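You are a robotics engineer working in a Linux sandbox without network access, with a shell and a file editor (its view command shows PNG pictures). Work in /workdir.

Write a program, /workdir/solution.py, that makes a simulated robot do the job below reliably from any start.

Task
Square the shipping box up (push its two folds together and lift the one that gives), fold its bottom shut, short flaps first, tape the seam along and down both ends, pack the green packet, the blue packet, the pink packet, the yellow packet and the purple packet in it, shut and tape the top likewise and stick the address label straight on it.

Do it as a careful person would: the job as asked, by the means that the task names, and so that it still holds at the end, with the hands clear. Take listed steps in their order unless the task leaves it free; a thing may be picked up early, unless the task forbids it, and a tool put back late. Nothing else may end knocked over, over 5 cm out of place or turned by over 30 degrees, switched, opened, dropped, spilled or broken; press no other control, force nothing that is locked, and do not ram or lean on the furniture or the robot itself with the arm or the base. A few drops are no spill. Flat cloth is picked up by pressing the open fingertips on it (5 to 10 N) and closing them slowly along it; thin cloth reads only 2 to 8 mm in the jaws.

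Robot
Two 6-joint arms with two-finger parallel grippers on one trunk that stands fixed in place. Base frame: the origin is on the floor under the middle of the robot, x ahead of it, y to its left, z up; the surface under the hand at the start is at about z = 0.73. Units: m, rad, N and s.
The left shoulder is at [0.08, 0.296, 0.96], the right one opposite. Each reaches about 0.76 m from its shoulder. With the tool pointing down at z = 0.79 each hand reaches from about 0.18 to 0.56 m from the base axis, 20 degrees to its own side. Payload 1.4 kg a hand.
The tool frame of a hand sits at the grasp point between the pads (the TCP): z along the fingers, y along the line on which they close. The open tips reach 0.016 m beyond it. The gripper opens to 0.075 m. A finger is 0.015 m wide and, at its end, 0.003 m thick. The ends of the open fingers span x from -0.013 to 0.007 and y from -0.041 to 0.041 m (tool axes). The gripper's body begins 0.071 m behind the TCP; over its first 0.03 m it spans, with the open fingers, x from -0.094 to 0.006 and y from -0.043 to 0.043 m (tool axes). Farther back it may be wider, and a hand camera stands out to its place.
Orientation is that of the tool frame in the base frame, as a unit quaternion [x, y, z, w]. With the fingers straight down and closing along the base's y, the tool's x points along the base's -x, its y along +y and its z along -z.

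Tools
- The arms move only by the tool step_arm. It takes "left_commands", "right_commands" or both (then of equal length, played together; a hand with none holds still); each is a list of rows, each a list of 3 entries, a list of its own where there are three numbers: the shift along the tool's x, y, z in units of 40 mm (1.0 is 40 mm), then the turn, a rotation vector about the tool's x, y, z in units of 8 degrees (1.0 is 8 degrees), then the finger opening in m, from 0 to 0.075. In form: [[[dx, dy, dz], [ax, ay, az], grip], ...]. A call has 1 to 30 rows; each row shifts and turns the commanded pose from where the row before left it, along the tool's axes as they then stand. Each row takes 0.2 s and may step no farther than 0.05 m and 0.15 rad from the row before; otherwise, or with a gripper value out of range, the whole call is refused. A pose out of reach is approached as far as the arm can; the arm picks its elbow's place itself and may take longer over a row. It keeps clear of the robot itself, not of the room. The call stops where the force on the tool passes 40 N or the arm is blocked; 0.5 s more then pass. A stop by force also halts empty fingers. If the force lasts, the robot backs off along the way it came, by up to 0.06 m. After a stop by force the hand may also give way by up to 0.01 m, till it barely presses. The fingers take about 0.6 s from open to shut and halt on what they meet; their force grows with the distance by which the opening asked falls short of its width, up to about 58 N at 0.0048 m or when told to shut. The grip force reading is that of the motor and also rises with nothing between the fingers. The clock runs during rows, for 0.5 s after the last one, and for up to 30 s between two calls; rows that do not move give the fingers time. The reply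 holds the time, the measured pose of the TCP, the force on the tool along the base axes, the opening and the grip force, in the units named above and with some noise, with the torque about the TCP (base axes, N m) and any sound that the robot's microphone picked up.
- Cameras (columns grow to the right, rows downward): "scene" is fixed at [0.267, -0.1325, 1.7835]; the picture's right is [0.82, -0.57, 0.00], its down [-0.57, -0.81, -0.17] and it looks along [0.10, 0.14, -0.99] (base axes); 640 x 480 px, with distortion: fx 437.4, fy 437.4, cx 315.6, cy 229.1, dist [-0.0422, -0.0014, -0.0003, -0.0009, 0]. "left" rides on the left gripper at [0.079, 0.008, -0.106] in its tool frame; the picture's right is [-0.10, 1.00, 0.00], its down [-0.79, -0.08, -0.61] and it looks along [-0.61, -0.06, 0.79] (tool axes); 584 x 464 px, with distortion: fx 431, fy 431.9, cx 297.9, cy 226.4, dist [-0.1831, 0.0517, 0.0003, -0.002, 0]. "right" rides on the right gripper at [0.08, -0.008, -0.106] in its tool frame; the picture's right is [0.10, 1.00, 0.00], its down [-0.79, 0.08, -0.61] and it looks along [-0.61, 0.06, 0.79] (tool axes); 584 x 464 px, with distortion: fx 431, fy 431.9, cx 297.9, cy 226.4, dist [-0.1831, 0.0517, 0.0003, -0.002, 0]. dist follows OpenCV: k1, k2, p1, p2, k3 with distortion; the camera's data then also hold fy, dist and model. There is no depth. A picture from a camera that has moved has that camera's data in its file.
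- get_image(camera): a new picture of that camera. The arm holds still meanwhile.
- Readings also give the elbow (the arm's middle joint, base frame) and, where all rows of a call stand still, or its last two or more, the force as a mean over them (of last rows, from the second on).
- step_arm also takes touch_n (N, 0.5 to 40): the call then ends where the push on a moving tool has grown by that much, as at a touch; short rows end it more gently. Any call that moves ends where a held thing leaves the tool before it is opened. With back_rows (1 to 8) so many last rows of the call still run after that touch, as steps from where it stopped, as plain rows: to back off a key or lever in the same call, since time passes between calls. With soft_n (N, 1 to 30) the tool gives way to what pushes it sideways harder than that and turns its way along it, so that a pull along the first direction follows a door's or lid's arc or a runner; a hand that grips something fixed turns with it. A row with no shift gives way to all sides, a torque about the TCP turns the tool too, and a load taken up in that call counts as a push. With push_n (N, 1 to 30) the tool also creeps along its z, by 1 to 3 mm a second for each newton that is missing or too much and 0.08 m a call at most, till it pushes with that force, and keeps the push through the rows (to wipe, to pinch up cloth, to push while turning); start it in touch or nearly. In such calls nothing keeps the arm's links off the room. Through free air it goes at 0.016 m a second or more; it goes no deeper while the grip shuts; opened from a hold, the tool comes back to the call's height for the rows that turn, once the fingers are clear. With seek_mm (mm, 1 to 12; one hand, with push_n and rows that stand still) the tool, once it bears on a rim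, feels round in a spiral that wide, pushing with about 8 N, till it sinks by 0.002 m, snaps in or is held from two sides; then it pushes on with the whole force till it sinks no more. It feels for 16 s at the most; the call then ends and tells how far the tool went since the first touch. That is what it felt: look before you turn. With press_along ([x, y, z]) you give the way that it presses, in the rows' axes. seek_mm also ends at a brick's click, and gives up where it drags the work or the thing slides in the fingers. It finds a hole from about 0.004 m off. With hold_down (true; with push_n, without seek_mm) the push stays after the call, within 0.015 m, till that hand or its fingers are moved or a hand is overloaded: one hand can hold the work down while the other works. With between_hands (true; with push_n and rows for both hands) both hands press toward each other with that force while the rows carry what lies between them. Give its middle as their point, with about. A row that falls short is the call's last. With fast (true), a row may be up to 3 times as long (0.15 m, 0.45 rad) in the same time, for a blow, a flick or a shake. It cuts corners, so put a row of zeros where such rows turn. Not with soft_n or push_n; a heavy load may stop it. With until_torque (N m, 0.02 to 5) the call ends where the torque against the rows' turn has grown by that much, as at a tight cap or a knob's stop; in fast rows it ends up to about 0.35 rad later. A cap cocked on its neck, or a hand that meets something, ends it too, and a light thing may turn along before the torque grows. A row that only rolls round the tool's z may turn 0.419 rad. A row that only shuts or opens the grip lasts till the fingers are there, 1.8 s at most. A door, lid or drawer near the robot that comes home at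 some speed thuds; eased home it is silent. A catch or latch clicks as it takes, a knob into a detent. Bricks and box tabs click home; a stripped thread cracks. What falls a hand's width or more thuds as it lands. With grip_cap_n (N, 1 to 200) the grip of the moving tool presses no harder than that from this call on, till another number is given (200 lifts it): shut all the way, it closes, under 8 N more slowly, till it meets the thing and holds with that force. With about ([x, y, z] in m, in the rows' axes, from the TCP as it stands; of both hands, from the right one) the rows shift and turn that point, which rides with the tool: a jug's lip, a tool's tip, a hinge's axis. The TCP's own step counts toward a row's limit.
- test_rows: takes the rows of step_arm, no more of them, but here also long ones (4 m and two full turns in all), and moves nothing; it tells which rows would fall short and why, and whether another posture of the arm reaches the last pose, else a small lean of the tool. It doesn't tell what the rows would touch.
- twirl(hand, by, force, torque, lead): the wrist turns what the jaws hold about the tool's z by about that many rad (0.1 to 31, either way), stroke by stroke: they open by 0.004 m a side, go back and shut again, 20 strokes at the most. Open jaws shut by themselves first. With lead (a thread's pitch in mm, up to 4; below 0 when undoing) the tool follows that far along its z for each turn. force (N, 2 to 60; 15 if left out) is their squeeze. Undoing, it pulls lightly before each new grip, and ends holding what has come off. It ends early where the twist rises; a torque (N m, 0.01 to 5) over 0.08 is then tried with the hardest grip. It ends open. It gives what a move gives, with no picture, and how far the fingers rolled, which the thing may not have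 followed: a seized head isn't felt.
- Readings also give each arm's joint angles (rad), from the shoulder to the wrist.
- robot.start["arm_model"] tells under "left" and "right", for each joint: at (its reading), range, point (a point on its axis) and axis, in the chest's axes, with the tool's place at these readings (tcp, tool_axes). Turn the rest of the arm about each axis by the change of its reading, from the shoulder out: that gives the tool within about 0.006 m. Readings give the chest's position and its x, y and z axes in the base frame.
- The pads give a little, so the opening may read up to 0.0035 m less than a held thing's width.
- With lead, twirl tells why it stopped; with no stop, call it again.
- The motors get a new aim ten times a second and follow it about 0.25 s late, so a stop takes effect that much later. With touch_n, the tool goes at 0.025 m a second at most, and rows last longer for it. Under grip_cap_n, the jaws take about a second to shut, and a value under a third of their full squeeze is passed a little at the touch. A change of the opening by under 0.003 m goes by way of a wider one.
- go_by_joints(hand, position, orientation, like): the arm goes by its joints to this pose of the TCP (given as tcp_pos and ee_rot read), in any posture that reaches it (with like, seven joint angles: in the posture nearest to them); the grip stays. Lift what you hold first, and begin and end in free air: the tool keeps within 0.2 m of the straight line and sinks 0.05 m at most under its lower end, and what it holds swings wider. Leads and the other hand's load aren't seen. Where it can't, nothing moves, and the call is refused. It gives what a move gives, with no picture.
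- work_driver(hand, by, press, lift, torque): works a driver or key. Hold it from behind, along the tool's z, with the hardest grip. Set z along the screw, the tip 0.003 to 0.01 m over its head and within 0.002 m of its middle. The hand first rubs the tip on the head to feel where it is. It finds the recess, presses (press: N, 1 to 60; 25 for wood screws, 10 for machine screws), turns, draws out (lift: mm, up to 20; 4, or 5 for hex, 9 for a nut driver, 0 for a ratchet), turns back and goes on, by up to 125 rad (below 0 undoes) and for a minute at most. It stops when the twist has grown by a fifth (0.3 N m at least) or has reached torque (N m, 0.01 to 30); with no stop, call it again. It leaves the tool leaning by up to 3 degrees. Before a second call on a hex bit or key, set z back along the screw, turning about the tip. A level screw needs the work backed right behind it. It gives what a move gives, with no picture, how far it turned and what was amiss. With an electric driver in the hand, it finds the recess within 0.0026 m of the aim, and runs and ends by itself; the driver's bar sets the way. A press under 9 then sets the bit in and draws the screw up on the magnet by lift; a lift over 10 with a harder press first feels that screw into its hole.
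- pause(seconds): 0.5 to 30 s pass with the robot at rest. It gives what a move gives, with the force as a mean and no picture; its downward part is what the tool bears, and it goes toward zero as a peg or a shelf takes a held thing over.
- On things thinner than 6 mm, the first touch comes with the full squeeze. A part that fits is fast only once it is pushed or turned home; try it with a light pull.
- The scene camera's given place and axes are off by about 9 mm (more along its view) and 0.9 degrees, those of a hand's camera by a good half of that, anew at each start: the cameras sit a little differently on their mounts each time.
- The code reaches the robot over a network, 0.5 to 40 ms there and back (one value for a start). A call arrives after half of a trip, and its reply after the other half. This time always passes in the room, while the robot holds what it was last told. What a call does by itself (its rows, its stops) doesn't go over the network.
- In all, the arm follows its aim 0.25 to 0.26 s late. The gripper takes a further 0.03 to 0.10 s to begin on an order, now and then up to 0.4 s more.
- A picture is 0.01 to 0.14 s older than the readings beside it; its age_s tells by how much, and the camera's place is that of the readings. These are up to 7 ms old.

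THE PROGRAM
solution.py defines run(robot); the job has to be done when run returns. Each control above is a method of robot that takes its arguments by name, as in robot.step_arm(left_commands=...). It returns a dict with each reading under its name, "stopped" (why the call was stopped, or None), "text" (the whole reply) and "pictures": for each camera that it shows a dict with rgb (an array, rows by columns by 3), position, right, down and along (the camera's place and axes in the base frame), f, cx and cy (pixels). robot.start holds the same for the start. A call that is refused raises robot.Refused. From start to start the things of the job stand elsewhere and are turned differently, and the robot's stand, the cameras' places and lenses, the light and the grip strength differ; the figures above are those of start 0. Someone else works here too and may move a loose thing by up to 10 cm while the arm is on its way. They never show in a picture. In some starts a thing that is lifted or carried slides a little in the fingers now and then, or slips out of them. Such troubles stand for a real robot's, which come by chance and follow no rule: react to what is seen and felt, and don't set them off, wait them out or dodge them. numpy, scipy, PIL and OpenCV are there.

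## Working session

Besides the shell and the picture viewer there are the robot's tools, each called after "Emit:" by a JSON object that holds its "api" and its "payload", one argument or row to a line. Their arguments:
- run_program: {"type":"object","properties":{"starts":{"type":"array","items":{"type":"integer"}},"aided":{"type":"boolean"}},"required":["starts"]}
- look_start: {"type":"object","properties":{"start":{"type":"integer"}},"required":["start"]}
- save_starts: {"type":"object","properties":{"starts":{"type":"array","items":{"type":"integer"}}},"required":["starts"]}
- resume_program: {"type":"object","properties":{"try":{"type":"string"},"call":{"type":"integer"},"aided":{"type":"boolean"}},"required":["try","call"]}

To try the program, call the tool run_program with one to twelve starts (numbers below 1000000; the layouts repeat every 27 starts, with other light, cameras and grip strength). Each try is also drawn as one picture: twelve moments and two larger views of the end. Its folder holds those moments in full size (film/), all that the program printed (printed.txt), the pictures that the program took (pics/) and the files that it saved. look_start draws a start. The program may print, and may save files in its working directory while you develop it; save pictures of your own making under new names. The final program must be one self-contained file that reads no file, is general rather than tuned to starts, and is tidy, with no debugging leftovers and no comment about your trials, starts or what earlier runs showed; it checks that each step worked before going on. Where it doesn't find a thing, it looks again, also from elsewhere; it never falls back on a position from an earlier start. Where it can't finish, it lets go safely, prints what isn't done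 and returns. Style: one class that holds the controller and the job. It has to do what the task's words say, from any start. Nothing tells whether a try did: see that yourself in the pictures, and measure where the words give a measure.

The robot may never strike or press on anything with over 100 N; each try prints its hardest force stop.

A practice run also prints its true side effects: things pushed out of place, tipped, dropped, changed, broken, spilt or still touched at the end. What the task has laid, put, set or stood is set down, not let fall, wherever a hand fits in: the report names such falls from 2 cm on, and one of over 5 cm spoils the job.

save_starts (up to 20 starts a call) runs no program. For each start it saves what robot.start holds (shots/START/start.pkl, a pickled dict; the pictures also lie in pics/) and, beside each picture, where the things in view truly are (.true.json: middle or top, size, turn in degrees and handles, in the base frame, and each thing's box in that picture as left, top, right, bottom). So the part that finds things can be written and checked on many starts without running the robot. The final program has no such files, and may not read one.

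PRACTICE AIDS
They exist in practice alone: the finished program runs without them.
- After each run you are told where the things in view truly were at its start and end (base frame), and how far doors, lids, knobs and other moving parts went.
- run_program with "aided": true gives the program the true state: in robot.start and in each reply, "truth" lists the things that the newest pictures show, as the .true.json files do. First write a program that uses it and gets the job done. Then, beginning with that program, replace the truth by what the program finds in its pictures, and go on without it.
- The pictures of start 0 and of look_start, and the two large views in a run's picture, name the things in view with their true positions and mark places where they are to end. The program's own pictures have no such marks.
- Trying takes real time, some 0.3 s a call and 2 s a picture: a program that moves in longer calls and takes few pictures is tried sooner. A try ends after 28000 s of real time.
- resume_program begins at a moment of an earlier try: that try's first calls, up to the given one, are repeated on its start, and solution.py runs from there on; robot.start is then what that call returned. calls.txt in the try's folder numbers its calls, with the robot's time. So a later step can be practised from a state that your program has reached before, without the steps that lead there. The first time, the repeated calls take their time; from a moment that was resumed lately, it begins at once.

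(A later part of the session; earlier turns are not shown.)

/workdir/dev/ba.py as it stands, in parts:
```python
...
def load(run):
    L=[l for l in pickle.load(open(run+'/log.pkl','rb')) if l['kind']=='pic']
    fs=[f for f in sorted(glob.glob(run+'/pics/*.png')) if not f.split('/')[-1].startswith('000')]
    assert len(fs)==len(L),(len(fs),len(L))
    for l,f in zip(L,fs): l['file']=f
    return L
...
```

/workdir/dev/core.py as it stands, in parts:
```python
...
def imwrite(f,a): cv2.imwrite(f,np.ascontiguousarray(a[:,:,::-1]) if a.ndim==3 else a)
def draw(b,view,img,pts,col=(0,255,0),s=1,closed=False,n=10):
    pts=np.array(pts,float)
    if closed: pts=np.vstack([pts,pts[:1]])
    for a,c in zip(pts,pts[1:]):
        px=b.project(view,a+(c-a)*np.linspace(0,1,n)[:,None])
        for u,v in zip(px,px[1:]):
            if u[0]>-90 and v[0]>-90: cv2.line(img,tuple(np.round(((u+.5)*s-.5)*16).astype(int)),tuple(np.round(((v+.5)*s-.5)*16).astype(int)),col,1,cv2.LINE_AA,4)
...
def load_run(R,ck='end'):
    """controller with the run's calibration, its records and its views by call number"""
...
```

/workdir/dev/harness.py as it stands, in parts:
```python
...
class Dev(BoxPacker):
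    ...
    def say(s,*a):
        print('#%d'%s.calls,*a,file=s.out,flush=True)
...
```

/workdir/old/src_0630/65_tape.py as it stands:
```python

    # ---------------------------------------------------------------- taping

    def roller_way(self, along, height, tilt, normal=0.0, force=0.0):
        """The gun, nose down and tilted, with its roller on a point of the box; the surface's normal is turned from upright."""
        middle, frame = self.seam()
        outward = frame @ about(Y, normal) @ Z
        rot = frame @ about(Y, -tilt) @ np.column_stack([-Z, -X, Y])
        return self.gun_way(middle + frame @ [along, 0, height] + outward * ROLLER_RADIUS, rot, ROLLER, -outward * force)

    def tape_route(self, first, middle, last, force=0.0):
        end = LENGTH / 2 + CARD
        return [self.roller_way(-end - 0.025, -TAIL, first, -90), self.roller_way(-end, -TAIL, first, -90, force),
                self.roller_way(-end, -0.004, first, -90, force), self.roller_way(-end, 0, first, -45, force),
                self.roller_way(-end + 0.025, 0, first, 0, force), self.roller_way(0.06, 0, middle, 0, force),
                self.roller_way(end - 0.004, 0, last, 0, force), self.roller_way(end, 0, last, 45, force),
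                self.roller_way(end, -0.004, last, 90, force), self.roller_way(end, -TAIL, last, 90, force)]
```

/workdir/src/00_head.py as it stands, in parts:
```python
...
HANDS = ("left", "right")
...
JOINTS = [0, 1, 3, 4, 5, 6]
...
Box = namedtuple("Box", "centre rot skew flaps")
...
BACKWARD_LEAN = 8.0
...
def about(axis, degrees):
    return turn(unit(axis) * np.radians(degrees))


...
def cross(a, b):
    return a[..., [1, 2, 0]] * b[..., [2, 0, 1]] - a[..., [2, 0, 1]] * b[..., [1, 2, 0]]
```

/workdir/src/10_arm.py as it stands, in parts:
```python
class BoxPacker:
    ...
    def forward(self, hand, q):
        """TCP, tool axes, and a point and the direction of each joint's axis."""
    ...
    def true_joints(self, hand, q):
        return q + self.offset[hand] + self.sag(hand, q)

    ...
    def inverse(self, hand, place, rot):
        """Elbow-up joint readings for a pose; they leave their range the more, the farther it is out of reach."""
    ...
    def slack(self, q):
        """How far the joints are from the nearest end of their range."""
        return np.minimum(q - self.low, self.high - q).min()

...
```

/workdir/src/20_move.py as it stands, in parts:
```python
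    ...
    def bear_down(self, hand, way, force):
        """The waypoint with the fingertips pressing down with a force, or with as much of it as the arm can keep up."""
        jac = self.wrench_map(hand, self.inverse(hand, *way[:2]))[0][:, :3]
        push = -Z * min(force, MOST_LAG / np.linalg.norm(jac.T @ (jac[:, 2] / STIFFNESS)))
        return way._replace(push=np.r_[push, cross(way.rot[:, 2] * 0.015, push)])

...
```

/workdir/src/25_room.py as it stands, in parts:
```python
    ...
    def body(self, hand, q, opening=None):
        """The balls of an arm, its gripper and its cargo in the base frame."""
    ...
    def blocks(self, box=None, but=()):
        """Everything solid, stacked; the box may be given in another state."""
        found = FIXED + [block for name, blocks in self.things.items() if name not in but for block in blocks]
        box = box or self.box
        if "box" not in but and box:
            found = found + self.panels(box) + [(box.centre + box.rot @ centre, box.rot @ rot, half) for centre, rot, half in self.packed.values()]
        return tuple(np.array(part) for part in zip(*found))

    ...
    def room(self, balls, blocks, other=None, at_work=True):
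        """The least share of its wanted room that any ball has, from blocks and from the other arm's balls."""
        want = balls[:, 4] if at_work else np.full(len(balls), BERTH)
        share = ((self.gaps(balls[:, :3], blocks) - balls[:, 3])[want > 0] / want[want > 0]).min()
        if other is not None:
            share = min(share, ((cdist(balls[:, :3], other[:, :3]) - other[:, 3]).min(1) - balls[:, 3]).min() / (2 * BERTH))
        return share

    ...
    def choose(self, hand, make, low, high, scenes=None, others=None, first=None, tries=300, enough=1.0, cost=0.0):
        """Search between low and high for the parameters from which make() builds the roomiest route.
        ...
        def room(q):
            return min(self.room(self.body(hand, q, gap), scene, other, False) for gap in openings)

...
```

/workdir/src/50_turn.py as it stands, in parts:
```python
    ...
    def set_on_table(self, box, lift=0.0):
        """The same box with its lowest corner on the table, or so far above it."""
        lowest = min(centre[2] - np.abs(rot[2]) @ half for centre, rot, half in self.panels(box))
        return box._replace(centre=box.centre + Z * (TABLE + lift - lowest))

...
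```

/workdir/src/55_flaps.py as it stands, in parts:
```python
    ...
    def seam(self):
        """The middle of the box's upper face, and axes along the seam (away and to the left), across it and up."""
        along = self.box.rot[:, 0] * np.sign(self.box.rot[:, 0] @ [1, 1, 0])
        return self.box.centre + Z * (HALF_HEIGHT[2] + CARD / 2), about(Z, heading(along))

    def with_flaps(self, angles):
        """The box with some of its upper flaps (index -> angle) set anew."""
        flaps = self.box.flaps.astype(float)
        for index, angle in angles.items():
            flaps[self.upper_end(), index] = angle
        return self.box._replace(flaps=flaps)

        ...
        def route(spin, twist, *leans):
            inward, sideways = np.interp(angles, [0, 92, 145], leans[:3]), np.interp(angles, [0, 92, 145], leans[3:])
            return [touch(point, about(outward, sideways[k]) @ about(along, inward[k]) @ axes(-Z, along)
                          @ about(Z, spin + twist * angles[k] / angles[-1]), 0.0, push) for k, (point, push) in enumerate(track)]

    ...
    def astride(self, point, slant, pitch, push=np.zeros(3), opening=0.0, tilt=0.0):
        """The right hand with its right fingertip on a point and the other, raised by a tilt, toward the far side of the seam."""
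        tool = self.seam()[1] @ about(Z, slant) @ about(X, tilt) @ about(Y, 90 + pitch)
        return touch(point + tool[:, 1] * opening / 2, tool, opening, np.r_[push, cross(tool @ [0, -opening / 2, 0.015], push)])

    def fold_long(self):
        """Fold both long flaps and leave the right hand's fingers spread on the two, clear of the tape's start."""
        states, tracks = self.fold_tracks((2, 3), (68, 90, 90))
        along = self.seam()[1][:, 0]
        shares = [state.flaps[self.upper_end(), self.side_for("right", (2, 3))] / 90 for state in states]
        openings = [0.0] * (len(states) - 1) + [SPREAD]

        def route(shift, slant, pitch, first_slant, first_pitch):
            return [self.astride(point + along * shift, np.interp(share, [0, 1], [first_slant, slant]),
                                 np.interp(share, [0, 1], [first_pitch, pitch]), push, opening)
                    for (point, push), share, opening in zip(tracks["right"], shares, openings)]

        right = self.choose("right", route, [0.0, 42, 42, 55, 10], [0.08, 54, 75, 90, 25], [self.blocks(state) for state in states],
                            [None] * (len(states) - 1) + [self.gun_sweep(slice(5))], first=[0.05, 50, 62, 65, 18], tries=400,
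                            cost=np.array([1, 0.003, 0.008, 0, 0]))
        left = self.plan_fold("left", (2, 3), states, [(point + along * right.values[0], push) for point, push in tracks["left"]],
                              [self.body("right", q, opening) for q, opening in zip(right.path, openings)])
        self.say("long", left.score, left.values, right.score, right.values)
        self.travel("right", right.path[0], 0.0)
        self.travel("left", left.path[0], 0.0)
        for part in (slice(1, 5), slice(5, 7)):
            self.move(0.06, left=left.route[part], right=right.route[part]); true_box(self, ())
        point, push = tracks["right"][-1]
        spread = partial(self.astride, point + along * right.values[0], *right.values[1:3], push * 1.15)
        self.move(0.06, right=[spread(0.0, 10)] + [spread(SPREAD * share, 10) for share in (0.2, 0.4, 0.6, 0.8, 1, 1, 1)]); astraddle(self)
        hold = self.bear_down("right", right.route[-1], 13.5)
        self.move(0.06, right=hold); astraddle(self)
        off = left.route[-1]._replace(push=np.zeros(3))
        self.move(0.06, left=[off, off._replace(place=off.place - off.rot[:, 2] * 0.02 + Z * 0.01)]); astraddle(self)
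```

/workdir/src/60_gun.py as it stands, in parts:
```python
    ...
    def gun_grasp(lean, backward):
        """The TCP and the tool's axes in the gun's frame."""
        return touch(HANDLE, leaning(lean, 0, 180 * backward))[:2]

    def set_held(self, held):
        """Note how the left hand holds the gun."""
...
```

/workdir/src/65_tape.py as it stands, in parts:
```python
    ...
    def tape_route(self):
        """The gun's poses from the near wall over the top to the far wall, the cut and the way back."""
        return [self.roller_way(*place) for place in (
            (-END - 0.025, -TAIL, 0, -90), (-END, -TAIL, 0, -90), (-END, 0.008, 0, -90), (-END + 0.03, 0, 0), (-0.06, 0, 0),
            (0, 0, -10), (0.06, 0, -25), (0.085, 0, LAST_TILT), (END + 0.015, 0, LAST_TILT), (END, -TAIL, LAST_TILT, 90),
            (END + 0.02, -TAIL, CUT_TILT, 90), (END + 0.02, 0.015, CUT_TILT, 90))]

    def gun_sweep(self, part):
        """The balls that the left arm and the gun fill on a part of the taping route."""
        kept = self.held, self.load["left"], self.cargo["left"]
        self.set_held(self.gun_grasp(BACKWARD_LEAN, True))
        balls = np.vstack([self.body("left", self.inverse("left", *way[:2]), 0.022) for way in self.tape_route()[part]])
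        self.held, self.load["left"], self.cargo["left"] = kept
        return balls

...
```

```bash
cd /workdir; cat > /tmp/a.py <<'E'
import sys; sys.path.insert(0,'dev')
from core import *
b,rec,V=load_run('runs/049_start9')
b.box=Box(*b.box[1:])
for r in rec:
    if r['n'] in(238,239,240,241):
        q={h:np.array(r['reply'][h+'_joint angles'])[JOINTS] for h in HANDS}
        print(r['n'],q['left'],q['right'],'aimR',r['aim']['right'])
        L=b.body('left',q['left'],0.022)
        for nm,qq in(('act',q['right']),('aim',r['aim']['right'])):
            R=b.body('right',qq,0.055)
            D=cdist(L[:,:3],R[:,:3])-L[:,3:4]-R[:,3]
            i,k=np.unravel_index(D.argmin(),D.shape); print('  ',nm,D.min(),i,len(L),L[i],k,len(R),R[k])
        print('  ptsL',b.forward('left',q['left'])[2].round(3).tolist()); print('  ptsR',b.forward('right',q['right'])[2].round(3).tolist())
        print('  ptsRaim',b.forward('right',r['aim']['right'])[2].round(3).tolist())
print(b.inverse('left',*b.tape_route()[0][:2]),b.tape_route()[0].place)
b2,rec,V=load_run('runs/041_start9')
for r in rec[:8]:
    if 'left_joint angles' in r['reply']: print(r['n'],[np.array(r['reply'][h+'_joint angles'])[JOINTS] for h in HANDS])
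E
python3 /tmp/a.py; grep -n "long " runs/040_start9/log.txt runs/041_start9/log.txt | cut -c1-300; head -12 runs/042_start9/log.txt | cut -c1-250
```

```text
238 [ 0.326 -0.087  1.653 -0.236  1.353  1.398] [ 0.672  0.712  1.497  0.344  1.117 -0.581] aimR [ 0.6864  0.7832  1.547   0.4415  1.1656 -0.5753]
   act 0.11412778473233423 188 206 [ 0.3881 -0.0891  1.2539  0.012   0.    ] 163 171 [ 0.3067 -0.1027  1.1097  0.04    0.016 ]
   aim 0.1357548241907055 188 206 [ 0.3881 -0.0891  1.2539  0.012   0.    ] 162 171 [ 0.2834 -0.1157  1.1003  0.04    0.016 ]
  ptsL [[0.064, 0.3, 0.96], [0.083, 0.293, 0.96], [0.058, 0.301, 1.223], [0.288, 0.22, 1.287], [0.355, 0.196, 1.306], [0.355, 0.196, 1.306]]
  ptsR [[0.057, -0.3, 0.959], [0.073, -0.288, 0.96], [0.207, -0.182, 1.161], [0.391, -0.039, 1.066], [0.425, -0.014, 1.005], [0.425, -0.014, 1.005]]
  ptsRaim [[0.057, -0.3, 0.959], [0.073, -0.288, 0.96], [0.216, -0.171, 1.149], [0.388, -0.034, 1.026], [0.41, -0.017, 0.957], [0.41, -0.017, 0.957]]
239 [ 1.204 -0.349  2.546 -0.855  1.454  0.464] [ 0.672  0.71   1.497  0.342  1.117 -0.581] aimR [ 0.6864  0.7832  1.547   0.4415  1.1656 -0.5753]
   act 0.03904530234509613 5 206 [ 0.1869 -0.101   1.1295  0.     -0.0012] 161 171 [ 0.2512 -0.146   1.1387  0.04    0.016 ]
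   aim 0.034363760915029344 186 206 [ 0.1784 -0.1216  1.0918  0.      0.0096] 159 171 [ 0.1934 -0.1883  1.1209  0.04    0.016 ]
  ptsL [[0.064, 0.3, 0.96], [0.071, 0.281, 0.96], [0.036, 0.366, 1.207], [0.119, 0.147, 1.114], [0.144, 0.079, 1.131], [0.144, 0.079, 1.131]]
  ptsR [[0.057, -0.3, 0.959], [0.073, -0.288, 0.96], [0.206, -0.182, 1.162], [0.391, -0.039, 1.067], [0.425, -0.014, 1.006], [0.425, -0.014, 1.006]]
  ptsRaim [[0.057, -0.3, 0.959], [0.073, -0.288, 0.96], [0.216, -0.171, 1.149], [0.388, -0.034, 1.026], [0.41, -0.017, 0.957], [0.41, -0.017, 0.957]]
240 [ 1.162 -0.38   2.578 -0.923  1.452  0.419] [ 0.672  0.71   1.497  0.342  1.117 -0.581] aimR [ 0.6864  0.7832  1.547   0.4415  1.1656 -0.5753]
   act 0.03351404210712942 186 206 [ 0.1962 -0.1094  1.1065  0.      0.0096] 161 171 [ 0.2512 -0.146   1.1387  0.04    0.016 ]
   aim 0.02821679400337295 186 206 [ 0.1962 -0.1094  1.1065  0.      0.0096] 161 171 [ 0.2576 -0.1364  1.1187  0.04    0.016 ]
  ptsL [[0.064, 0.3, 0.96], [0.072, 0.281, 0.96], [0.03, 0.372, 1.204], [0.122, 0.156, 1.11], [0.149, 0.091, 1.132], [0.149, 0.091, 1.132]]
  ptsR [[0.057, -0.3, 0.959], [0.073, -0.288, 0.96], [0.206, -0.182, 1.162], [0.391, -0.039, 1.067], [0.425, -0.014, 1.006], [0.425, -0.014, 1.006]]
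  ptsRaim [[0.057, -0.3, 0.959], [0.073, -0.288, 0.96], [0.216, -0.171, 1.149], [0.388, -0.034, 1.026], [0.41, -0.017, 0.957], [0.41, -0.017, 0.957]]
241 [ 1.009 -0.513  2.59  -0.559  1.566 -0.028] [ 0.672  0.71   1.499  0.342  1.117 -0.581] aimR [ 0.6864  0.7832  1.547   0.4415  1.1656 -0.5753]
   act 0.03603967573515745 186 206 [ 0.2923 -0.0308  1.0573  0.      0.0096] 164 171 [ 0.3341 -0.0814  1.0958  0.04    0.016 ]
   aim 0.021341490619080798 186 206 [ 0.2923 -0.0308  1.0573  0.      0.0096] 164 171 [ 0.335  -0.0744  1.0636  0.04    0.016 ]
  ptsL [[0.064, 0.3, 0.96], [0.075, 0.283, 0.96], [0.003, 0.393, 1.189], [0.132, 0.186, 1.124], [0.17, 0.123, 1.129], [0.17, 0.123, 1.129]]
  ptsR [[0.057, -0.3, 0.959], [0.073, -0.288, 0.96], [0.206, -0.182, 1.162], [0.391, -0.039, 1.067], [0.425, -0.014, 1.006], [0.425, -0.014, 1.006]]
  ptsRaim [[0.057, -0.3, 0.959], [0.073, -0.288, 0.96], [0.216, -0.171, 1.149], [0.388, -0.034, 1.026], [0.41, -0.017, 0.957], [0.41, -0.017, 0.957]]
[ 1.1519 -0.3032  2.7762 -0.7966  1.6285  0.0254] [ 0.2219 -0.0356  0.978 ]
80 [array([ 0.967, -0.574,  2.559, -0.312,  1.41 , -0.021]), array([ 0.688,  0.471,  1.604,  0.353,  1.094, -0.475])]
81 [array([ 0.953, -0.599,  2.346, -0.15 ,  1.433, -0.075]), array([ 0.688,  0.471,  1.604,  0.353,  1.094, -0.475])]
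82 [array([ 0.77 , -0.524,  2.276, -0.072,  1.251, -0.089]), array([ 0.688,  0.471,  1.604,  0.353,  1.094, -0.475])]
84 [array([ 0.628, -0.463,  2.243, -0.091,  1.082, -0.091]), array([ 0.688,  0.469,  1.604,  0.353,  1.094, -0.475])]
85 [array([ 0.627, -0.461,  2.241, -0.091,  1.082, -0.091]), array([ 0.457,  0.469,  1.703,  0.297,  0.7  , -0.75 ])]
runs/040_start9/log.txt:2:#59 long 1.0299847861433835 [123.9807 -14.3974  55.394  -30.9777  41.4137  35.2187] 1.0284185452912977 [ 0.0588 52.     42.     61.3715 16.5207]
#79 BOX [0.391 0.067 0.866] a [0.92 0.4  0.  ] h [ 0.  0. -1.] skew 90.0 [[91, 91, 90, 90], [0, 0, 0, 0]] err 0.5
#80 177.7 |l [ 0.244 -0.007  1.059] e[ 4.   2.6 -2. ] 1.4d F[ 6.3 -0.6 -0.5] g21.8/60  
#80    roller [-127.1    1.4  -56.3] force [3.8 0.8 0.7] tilt 1 slip [-2.   5.7 -0.7]
#81 179.4 |l [ 0.243 -0.007  1.106] e[3.5 2.6 0.2] 1.5d F[ 5.5  1.1 -0.2] g21.8/60  heard: rip
#81    roller [-127.2   -0.3   -9.1] force [3.7 1.7 1.4] tilt 1 slip [-2.9  5.4 -0.5]
#82 180.6 |l [ 0.25  -0.005  1.133] e[10.6  4.1  9.2] 4.7d F[ 0.8  0.2 -1.4] g21.8/60  
#82    roller [-112.    -7.3   19.5] force [0.1 2.  0.7] tilt 4 slip [-2.8  3.3 -0.8]
#83 182.1 |l [0.276 0.006 1.127] e[-2.  -1.7 -1.6] 0.8d F[-0.6  1.7 -5.9] g21.8/60  heard: rip
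#83    roller [-97.   -1.5  10.2] force [ 0.1  1.5 -4.7] tilt -0 slip [-4.1  2.6 -0.5]
#84 183.4 |l [0.306 0.019 1.127] e[-3.  -1.8 -1.3] 1.3d F[ 0.3  0.7 -6.5] g21.8/60  heard: rip
#84    roller [-67.2  -1.5  10. ] force [ 0.7  0.8 -5.9] tilt -1 slip [-4.4  2.8 -1. ]
#84 hold 0.99 [ 0.025 64.166 30.   ]
```

```bash
cd /workdir; cat dev/t_tape2.py | head -40; cat > /tmp/a.py <<'E'
import sys; sys.path.insert(0,'dev')
from core import *
b,rec,V=load_run('runs/049_start9')
box0=Box(*b.box[1:]); b.say=lambda *a:None
print(b.things.keys(), b.held)
b.set_held(b.gun_grasp(BACKWARD_LEAN,True))
for top in (1,0):
  print('top' if top else 'bottom')
  for phi in (10,25,40,55):
    for y in (0.0,0.05,0.10,0.15):
        o=[]
        for x in (0.37,0.39,0.41,0.43,0.45,0.47,0.49):
            fl=np.full((2,4),90.); 
            if not top: fl[0]=0
            b.box=b.set_on_table(Box(np.array([x,y,0]),about(Z,phi),90,fl))
            R=b.tape_route(); path=b.inverse('left',np.array([w.place for w in R]),np.array([w.rot for w in R]))
            sc=b.blocks(but=['box','feeder'])
            rm=[b.room(b.body('left',q,0.022),sc) for q in path]
            o.append('%5.2f/%5.2f'%(b.slack(path),min(rm)))
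        print(phi,y,' '.join(o))
E
python3 /tmp/a.py
```

```text
exec(open('/workdir/dev/t_tape.py').read().split('import itertools')[0])
rng=np.random.default_rng(0)
def anyq(h,p,R):
    q=b.posture(h,p,R,0.02)
    lo,hi=b.chain[h]['range'].T
    for i in range(12):
        if q is not None: break
        q=b.solve(h,p,R,rng.uniform([-1.5,-1,0.3,-1.4,0.2,-2],[1.5,1.5,2.8,1.4,2.9,2]),0.02)
    return q
Rg=tool(30,0); tg=np.array([-0.062,-0.0175,-0.019])-Rg[:,2]*0.015
for top in (0.835,0.917):
  for phi,cx,cy in ((0,0.35,0.1),(-30,0.35,0.1),(-30,0.4,0.0),(-60,0.35,0.1),(180,0.4,0.3),(-150,0.4,0.3)):
    t=about(Z,phi)@X; c=np.array([cx,cy,top]); print(top,phi,cx,cy)
    for s,z,a in ((-0.132,-0.055,0),(-0.132,0.012,-5),(0.132,0.012,-45),(0.132,-0.06,-50),(0.14,-0.07,-25)):
        G=gun_axes(t,a); p=c+t*s+Z*z+G@(tg-ROLLER); q=anyq('left',p,G@Rg); print('   ',p.round(2),None if q is None else q.round(2))
dict_keys(['address label', 'feeder', 'card']) (array([-0.0595, -0.0175, -0.0096]), array([[ 0.9902, -0.    ,  0.1399],
       [ 0.    , -1.    , -0.    ],
       [ 0.1399,  0.    , -0.9902]]))
top
10 0.0 -0.25/-5.69 -0.41/-4.11 -0.58/-3.16 -0.75/-0.57 -0.92/ 0.89 -1.11/ 0.89 -1.30/ 0.36
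10 0.05 -0.28/-5.58 -0.44/-4.02 -0.61/-3.10 -0.78/-0.52 -0.96/ 0.93 -1.15/ 0.99 -1.34/ 0.44
10 0.1 -0.51/-5.41 -0.68/-3.95 -0.85/-3.05 -1.02/-0.47 -1.20/ 0.96 -1.39/ 0.56 -1.58/ 0.07
10 0.15 -1.10/-4.98 -1.26/-4.03 -1.43/-3.04 -1.61/-0.47 -1.79/-0.38 -1.98/-0.87 -2.17/-1.43
25 0.0  0.37/-5.51  0.37/-3.17  0.37/-1.47  0.09/ 0.31 -0.29/ 1.39 -0.45/ 2.56 -0.61/ 2.39
25 0.05  0.24/-5.46  0.26/-3.27  0.28/-1.43  0.00/ 0.27 -0.31/ 1.39 -0.47/ 2.57 -0.63/ 2.40
25 0.1  0.12/-5.41  0.14/-3.34  0.17/-1.38 -0.22/ 0.27 -0.37/ 1.40 -0.53/ 2.58 -0.70/ 2.24
25 0.15  0.05/-5.36  0.06/-3.41 -0.24/-1.33 -0.38/ 0.31 -0.53/ 1.42 -0.68/ 2.42 -0.84/ 1.85
40 0.0  0.53/-2.72  0.53/-0.13  0.53/ 0.53  0.53/ 0.80  0.54/ 1.26  0.54/ 2.38  0.46/ 3.59
40 0.05  0.41/-2.70  0.43/-0.10  0.43/ 0.50  0.44/ 0.75  0.45/ 1.24  0.45/ 2.38  0.39/ 3.60
40 0.1  0.25/-2.67  0.28/-0.06  0.31/ 0.48  0.35/ 0.71  0.36/ 1.24  0.37/ 2.39  0.23/ 3.61
40 0.15  0.13/-2.62  0.15/-0.01  0.18/ 0.47  0.22/ 0.69  0.26/ 1.24  0.28/ 2.40 -0.20/ 3.63
55 0.0  0.42/ 0.49  0.47/ 0.67  0.51/ 0.87  0.56/ 1.09  0.61/ 2.10  0.66/ 3.29  0.72/ 4.10
55 0.05  0.48/ 0.44  0.52/ 0.63  0.57/ 0.81  0.61/ 1.05  0.62/ 2.09  0.63/ 3.29  0.64/ 4.53
55 0.1  0.45/ 0.39  0.47/ 0.59  0.49/ 0.76  0.50/ 1.02  0.52/ 2.09  0.53/ 3.30  0.54/ 4.54
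55 0.15  0.29/ 0.36  0.32/ 0.55  0.35/ 0.73  0.39/ 1.01  0.42/ 2.10  0.44/ 3.31  0.45/ 4.55
bottom
10 0.0 -0.43/ 4.53 -0.59/ 3.94 -0.76/ 3.34 -0.93/ 2.71 -1.11/ 2.08 -1.29/ 1.44 -1.48/ 0.83
10 0.05 -0.48/ 4.63 -0.64/ 4.03 -0.81/ 3.41 -0.98/ 2.78 -1.16/ 2.13 -1.35/ 1.49 -1.54/ 0.86
10 0.1 -0.74/ 4.06 -0.91/ 3.43 -1.07/ 2.78 -1.25/ 2.12 -1.43/ 1.46 -1.62/ 0.83 -1.81/ 0.26
10 0.15 -1.33/ 1.83 -1.50/ 1.25 -1.67/ 0.69 -1.85/ 0.19 -2.03/-0.24 -2.22/-2.58 -2.40/-8.38
25 0.0  0.37/ 5.69  0.37/ 5.71 -0.01/ 5.72 -0.30/ 5.17 -0.46/ 4.32 -0.62/ 3.74 -0.78/ 3.13
25 0.05  0.28/ 5.66  0.28/ 5.67 -0.18/ 5.68 -0.33/ 5.14 -0.48/ 4.32 -0.64/ 3.72 -0.81/ 3.11
25 0.1  0.19/ 5.64  0.14/ 5.64 -0.26/ 5.49 -0.41/ 4.70 -0.56/ 4.12 -0.72/ 3.53 -0.88/ 2.91
25 0.15 -0.20/ 5.60 -0.32/ 5.43 -0.45/ 4.76 -0.58/ 4.21 -0.73/ 3.64 -0.88/ 3.05 -1.04/ 2.44
40 0.0  0.53/ 5.71  0.53/ 5.75  0.53/ 5.78  0.53/ 5.97  0.54/ 6.17  0.42/ 6.49  0.07/ 6.39
40 0.05  0.42/ 5.67  0.43/ 5.71  0.43/ 5.74  0.44/ 5.92  0.45/ 6.13  0.34/ 6.46 -0.18/ 5.58
40 0.1  0.32/ 5.65  0.33/ 5.68  0.34/ 5.70  0.35/ 5.89  0.36/ 6.10  0.15/ 6.43 -0.26/ 5.26
40 0.15  0.23/ 5.63  0.24/ 5.66  0.25/ 5.67  0.26/ 5.86  0.19/ 6.07 -0.24/ 5.33 -0.38/ 4.50
55 0.0  0.70/ 5.78  0.71/ 5.84  0.71/ 6.02  0.72/ 6.20  0.72/ 6.46  0.73/ 6.94  0.73/ 7.60
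55 0.05  0.57/ 5.73  0.58/ 5.79  0.60/ 5.97  0.61/ 6.15  0.62/ 6.41  0.63/ 6.90  0.64/ 7.56
55 0.1  0.45/ 5.69  0.47/ 5.74  0.49/ 5.92  0.50/ 6.10  0.52/ 6.37  0.53/ 6.86  0.54/ 7.53
55 0.15  0.35/ 5.66  0.37/ 5.71  0.39/ 5.89  0.41/ 6.07  0.42/ 6.34  0.44/ 6.84  0.45/ 7.51
```

```bash
cd /workdir; python3 - <<'E'
import re
s=open('src/55_flaps.py').read()
s=s.replace('''    def fold_long(self):
        """Fold both long flaps and leave the right hand's fingers spread on the two, clear of the tape's start."""
        states''','''    def plan_long(self):
        """Routes for both hands; the right one ends with its fingers spread on both flaps, clear of the tape's start."""
        states''')
s=s.replace('''        self.say("long", left.score''','''        return left, right, tracks

    def fold_long(self):
        """Fold both long flaps and leave the right hand holding them."""
        (left, right, tracks), along = self.plan_long(), self.seam()[1][:, 0]
        self.say("long", left.score''')
open('src/55_flaps.py','w').write(s)
E
cat > /tmp/a.py <<'E'
import sys,time; sys.path.insert(0,'dev')
from core import *
b,rec,V=load_run('runs/049_start9')
box0=Box(*b.box[1:]); b.say=lambda *a:None; b.things={}; b.packed={}
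b.load['left']=None; b.cargo['left']=np.zeros((0,5))
top=int(sys.argv[1])
for phi in (25,35,45):
    for y in (0.0,0.05,0.10,0.15):
        o=[]
        for x in ((0.43,0.45) if top else (0.35,0.39,0.43)):
            fl=np.full((2,4),90.); fl[1,2:]=0
            if not top: fl[0]=0
            b.box=b.set_on_table(Box(np.array([x,y,0]),about(Z,phi),90,fl))
            l,r,_=b.plan_long()
            b.box=b.with_flaps({2:90,3:90}); middle,frame=b.seam()
            def aside(along, *angles): return [b.astride(middle + frame @ [along, -0.062, height], *angles) for height in (0.025, 0.002)]
            hold = b.choose("right", aside, [-0.04, 40, 30], [0.03, 110, 70], others=[b.gun_sweep(slice(4, None))] * 2,tries=100)
            f=np.linalg.norm(b.bear_down('right',r.route[-1],20).push[:3])
            o.append('L%5.2f R%5.2f H%5.2f F%4.1f %s|'%(l.score,r.score,hold.score,f,(r.values[:3]*[1000,1,1]).round()))
        print(phi,y,' '.join(o),flush=True)
E
(python3 /tmp/a.py 1 > /tmp/a1.txt & python3 /tmp/a.py 0 > /tmp/a0.txt; wait); cat /tmp/a1.txt /tmp/a0.txt
```

```text
25 0.0 L 0.76 R 0.71 H 0.98 F11.0 [80. 54. 42.]| L 0.77 R 0.67 H 0.91 F10.8 [78. 54. 42.]|
25 0.05 L 0.76 R 0.82 H 0.91 F10.3 [80. 54. 45.]| L 0.76 R 0.80 H 0.98 F10.0 [80. 54. 44.]|
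25 0.1 L 0.76 R 0.85 H 0.91 F 9.9 [74. 54. 48.]| L 0.76 R 0.84 H 0.98 F 9.6 [75. 54. 47.]|
25 0.15 L 0.78 R 0.84 H 0.98 F 8.8 [76. 51. 46.]| L 0.79 R 0.74 H 0.99 F 8.3 [75. 48. 43.]|
35 0.0 L 0.77 R 0.24 H 0.98 F13.0 [35. 54. 42.]| L 0.77 R 0.16 H 0.98 F12.8 [32. 54. 42.]|
35 0.05 L 0.77 R 0.51 H 0.97 F10.9 [71. 54. 42.]| L 0.78 R 0.46 H 0.98 F10.8 [70. 54. 42.]|
35 0.1 L 0.78 R 0.67 H 0.90 F 9.9 [77. 54. 42.]| L 0.78 R 0.61 H 0.98 F 9.7 [75. 54. 42.]|
35 0.15 L 0.78 R 0.53 H 0.98 F 9.8 [51. 54. 46.]| L 0.78 R 0.46 H 0.84 F 9.5 [44. 53. 44.]|
45 0.0 L 0.77 R-0.38 H 0.78 F15.1 [12. 54. 42.]| L 0.77 R-0.45 H 0.97 F14.9 [ 9. 54. 42.]|
45 0.05 L 0.78 R-0.09 H 0.97 F13.1 [23. 54. 42.]| L 0.77 R-0.17 H 0.98 F12.7 [22. 53. 42.]|
45 0.1 L 0.78 R 0.22 H 0.97 F11.5 [34. 54. 42.]| L 0.78 R 0.07 H 0.96 F11.4 [29. 54. 42.]|
45 0.15 L 0.80 R 0.37 H 0.94 F10.2 [41. 53. 42.]| L 0.80 R 0.08 H 0.91 F 9.9 [35. 49. 42.]|
25 0.0 L 0.76 R 0.82 H 0.99 F12.4 [80. 54. 45.]| L 0.77 R 0.77 H 0.93 F11.9 [80. 54. 43.]| L 0.77 R 0.71 H 0.92 F11.4 [80. 54. 42.]|
25 0.05 L 0.75 R 0.87 H 0.98 F12.2 [72. 54. 50.]| L 0.76 R 0.84 H 0.91 F11.4 [77. 54. 47.]| L 0.78 R 0.82 H 0.85 F10.7 [80. 54. 44.]|
25 0.1 L 0.75 R 0.90 H 0.99 F12.1 [80. 54. 55.]| L 0.76 R 0.88 H 0.99 F11.1 [70. 54. 50.]| L 0.78 R 0.84 H 1.00 F10.1 [77. 52. 47.]|
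25 0.15 L 0.76 R 0.92 H 0.94 F11.4 [66. 52. 55.]| L 0.78 R 0.87 H 1.00 F 9.9 [72. 51. 49.]| L 0.80 R 0.65 H 1.00 F 8.8 [70. 47. 43.]|
35 0.0 L 0.78 R 0.54 H 0.99 F13.1 [73. 54. 42.]| L 0.79 R 0.38 H 0.92 F12.9 [72. 54. 42.]| L 0.79 R 0.21 H 0.99 F13.1 [45. 54. 42.]|
35 0.05 L 0.78 R 0.75 H 0.81 F11.7 [80. 54. 42.]| L 0.79 R 0.62 H 0.99 F11.6 [76. 54. 42.]| L 0.78 R 0.48 H 1.00 F11.4 [71. 54. 42.]|
35 0.1 L 0.78 R 0.82 H 0.93 F11.0 [79. 54. 45.]| L 0.80 R 0.75 H 0.93 F10.4 [80. 53. 42.]| L 0.80 R 0.60 H 0.94 F10.1 [75. 51. 42.]|
35 0.15 L 0.78 R 0.85 H 0.85 F10.6 [72. 54. 48.]| L 0.81 R 0.75 H 1.00 F 9.3 [80. 50. 42.]| L 0.80 R 0.40 H 0.94 F 9.6 [49. 50. 42.]|
45 0.0 L 0.78 R-0.08 H 0.89 F15.6 [34. 54. 42.]| L 0.79 R-0.32 H 0.86 F15.3 [35. 54. 42.]| L 0.73 R-1.67 H 0.84 F19.2 [ 0. 53. 62.]|
45 0.05 L 0.77 R 0.28 H 0.99 F13.6 [41. 54. 42.]| L 0.79 R 0.02 H 0.99 F13.3 [46. 54. 42.]| L 0.80 R-0.24 H 0.81 F13.7 [19. 54. 42.]|
45 0.1 L 0.80 R 0.52 H 0.99 F11.6 [74. 54. 42.]| L 0.80 R 0.33 H 0.99 F12.1 [39. 54. 42.]| L 0.80 R 0.09 H 0.83 F12.0 [31. 54. 42.]|
45 0.15 L 0.81 R 0.68 H 1.00 F10.5 [77. 54. 42.]| L 0.80 R 0.43 H 0.93 F11.0 [43. 53. 44.]| L 0.80 R-0.07 H 0.86 F10.4 [31. 48. 42.]|
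```

```bash
cd /workdir; sed -i 's/(-END - 0.025, -TAIL, 0, -90), (-END, -TAIL/(-END - 0.014, -TAIL, 0, -90), (-END, -TAIL/' src/65_tape.py; cat > /tmp/a.py <<'E'
import sys,time; sys.path.insert(0,'dev')
from core import *
b,rec,V=load_run('runs/049_start9')
box0=Box(*b.box[1:]); b.say=lambda *a:None; b.things={}; b.packed={}
b.load['left']=None; b.cargo['left']=np.zeros((0,5))
b.plan_fold=lambda *a:None
for phi in eval(sys.argv[1]):
    for y in (0.03,0.06,0.09,0.12,0.15):
        o=[]
        for x in (0.41,0.425,0.44,0.455):
            fl=np.full((2,4),90.); fl[1,2:]=0
            b.box=b.set_on_table(Box(np.array([x,y,0]),about(Z,phi),90,fl))
            l,r,_=b.plan_long()
            b.box=b.with_flaps({2:90,3:90}); middle,frame=b.seam()
            b.set_held(b.gun_grasp(BACKWARD_LEAN,True))
            R=b.tape_route(); path=b.inverse('left',np.array([w.place for w in R]),np.array([w.rot for w in R]))
            sc=b.blocks(but=['box','feeder']); rm=[b.room(b.body('left',q,0.022),sc) for q in path]
            b.load['left']=None; b.cargo['left']=np.zeros((0,5))
            o.append('s%5.2f b%5.2f R%5.2f %s|'%(b.slack(path),min(rm),r.score,(r.values[:3]*[1000,1,1]).round()))
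        print(phi,y,' '.join(o),flush=True)
E
(python3 /tmp/a.py 27,30 > /tmp/a1.txt & python3 /tmp/a.py 33,37 > /tmp/a0.txt; wait); cat /tmp/a1.txt /tmp/a0.txt
```

```text
27 0.03 s 0.34 b 0.19 R 0.78 [80. 54. 43.]| s 0.34 b 0.72 R 0.75 [80. 54. 43.]| s 0.07 b 1.30 R 0.72 [80. 54. 42.]| s-0.25 b 2.16 R 0.69 [79. 54. 42.]|
27 0.06 s 0.29 b 0.13 R 0.82 [80. 54. 45.]| s 0.29 b 0.71 R 0.81 [80. 54. 44.]| s-0.06 b 1.30 R 0.79 [80. 54. 43.]| s-0.28 b 2.17 R 0.76 [80. 54. 43.]|
27 0.09 s 0.21 b 0.09 R 0.84 [77. 54. 47.]| s 0.23 b 0.70 R 0.83 [76. 54. 46.]| s-0.20 b 1.31 R 0.82 [80. 53. 45.]| s-0.32 b 2.18 R 0.82 [80. 54. 44.]|
27 0.12 s 0.15 b 0.04 R 0.86 [73. 54. 49.]| s-0.00 b 0.69 R 0.85 [74. 54. 48.]| s-0.26 b 1.32 R 0.84 [76. 53. 47.]| s-0.38 b 2.19 R 0.80 [80. 51. 43.]|
27 0.15 s 0.01 b-0.01 R 0.86 [80. 51. 48.]| s-0.25 b 0.69 R 0.84 [77. 51. 46.]| s-0.36 b 1.32 R 0.70 [69. 51. 45.]| s-0.47 b 2.20 R 0.63 [69. 48. 43.]|
30 0.03 s 0.37 b 0.22 R 0.69 [78. 54. 42.]| s 0.37 b 0.72 R 0.65 [77. 54. 42.]| s 0.37 b 1.21 R 0.61 [75. 54. 42.]| s 0.09 b 2.05 R 0.57 [74. 54. 42.]|
30 0.06 s 0.31 b 0.18 R 0.77 [80. 54. 43.]| s 0.32 b 0.70 R 0.74 [80. 54. 42.]| s 0.32 b 1.21 R 0.71 [79. 54. 42.]| s-0.04 b 2.06 R 0.67 [78. 54. 42.]|
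30 0.09 s 0.23 b 0.14 R 0.82 [80. 54. 44.]| s 0.26 b 0.69 R 0.80 [80. 54. 43.]| s 0.23 b 1.21 R 0.78 [80. 54. 43.]| s-0.20 b 2.06 R 0.75 [80. 54. 43.]|
30 0.12 s 0.17 b 0.12 R 0.84 [75. 54. 46.]| s 0.19 b 0.67 R 0.83 [78. 54. 45.]| s 0.03 b 1.22 R 0.82 [80. 53. 44.]| s-0.26 b 2.07 R 0.71 [79. 50. 42.]|
30 0.15 s 0.11 b 0.11 R 0.84 [80. 52. 46.]| s 0.11 b 0.67 R 0.81 [80. 50. 43.]| s-0.23 b 1.22 R 0.68 [75. 49. 42.]| s-0.34 b 2.08 R 0.56 [67. 47. 42.]|
33 0.03 s 0.40 b 0.57 R 0.57 [74. 54. 42.]| s 0.40 b 0.73 R 0.53 [72. 54. 42.]| s 0.40 b 1.15 R 0.50 [71. 54. 42.]| s 0.39 b 1.98 R 0.46 [70. 54. 42.]|
33 0.06 s 0.34 b 0.55 R 0.68 [77. 54. 42.]| s 0.35 b 0.71 R 0.63 [76. 54. 42.]| s 0.35 b 1.15 R 0.59 [75. 54. 42.]| s 0.33 b 1.99 R 0.55 [74. 54. 42.]|
33 0.09 s 0.26 b 0.53 R 0.76 [80. 54. 42.]| s 0.29 b 0.69 R 0.73 [80. 54. 42.]| s 0.30 b 1.15 R 0.69 [78. 54. 42.]| s 0.24 b 1.99 R 0.65 [77. 54. 42.]|
33 0.12 s 0.19 b 0.52 R 0.81 [80. 54. 44.]| s 0.22 b 0.68 R 0.79 [80. 54. 43.]| s 0.25 b 1.16 R 0.74 [80. 52. 42.]| s 0.05 b 2.00 R 0.58 [72. 50. 42.]|
33 0.15 s 0.13 b 0.51 R 0.82 [80. 52. 44.]| s 0.15 b 0.67 R 0.73 [79. 50. 42.]| s 0.16 b 1.16 R 0.53 [54. 52. 45.]| s-0.22 b 2.01 R 0.46 [56. 49. 43.]|
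37 0.03 s 0.44 b 0.58 R 0.40 [73. 54. 42.]| s 0.44 b 0.75 R 0.31 [71. 54. 42.]| s 0.45 b 1.14 R 0.23 [70. 54. 42.]| s 0.45 b 1.96 R 0.21 [34. 54. 42.]|
37 0.06 s 0.38 b 0.56 R 0.53 [71. 54. 42.]| s 0.39 b 0.73 R 0.49 [70. 54. 42.]| s 0.39 b 1.13 R 0.45 [69. 54. 42.]| s 0.40 b 1.96 R 0.37 [40. 54. 43.]|
37 0.09 s 0.30 b 0.54 R 0.62 [75. 54. 42.]| s 0.33 b 0.70 R 0.58 [73. 54. 42.]| s 0.34 b 1.13 R 0.54 [72. 54. 42.]| s 0.35 b 1.97 R 0.49 [71. 54. 42.]|
37 0.12 s 0.23 b 0.53 R 0.71 [79. 54. 42.]| s 0.25 b 0.69 R 0.67 [77. 54. 42.]| s 0.28 b 1.13 R 0.56 [72. 52. 42.]| s 0.30 b 1.97 R 0.43 [64. 50. 42.]|
37 0.15 s 0.16 b 0.52 R 0.73 [79. 52. 42.]| s 0.18 b 0.68 R 0.56 [71. 50. 42.]| s 0.21 b 1.14 R 0.46 [48. 52. 44.]| s 0.25 b 1.98 R 0.40 [45. 51. 42.]|
```

```bash
cd /workdir; ls runs/049_start9; cat > /tmp/a.py <<'E'
import sys; sys.path.insert(0,'dev')
from core import *
b,rec,V=load_run('runs/049_start9'); ims=[]
v=V[233]; im=cv2.resize(v['rgb'],None,fx=2,fy=2,interpolation=cv2.INTER_CUBIC); im=(255*(im/255.)**0.7).astype('u1')
st=[r for r in rec if r['n']==232][0]['reply']
for h in HANDS:
    q=b.true_joints(h,np.array(st[h+'_joint angles'])[JOINTS]); tcp,rot,P,S=b.forward(h,q)
    draw(b,v,im,list(P)+[tcp],(0,255,0),2)
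    d=P[3]-P[2]; c=P[2]+0.0566*d-0.231*cross(S[2],d); draw(b,v,im,[P[2],c,P[3]],(255,0,0),2)
for z in (0.81,0.89): draw(b,v,im,[(0.17,-0.41,z),(0.17,0.41,z)],(0,255,255),2,n=40)
imwrite('v/a.png',im)
E
python3 /tmp/a.py
```

```text
calls.txt
ck_end.pkl
ck_long2.pkl
film
film.png
log.txt
pics
printed.txt
rec.pkl
solution.py
v0225_scene.png
v0233_scene.png
```

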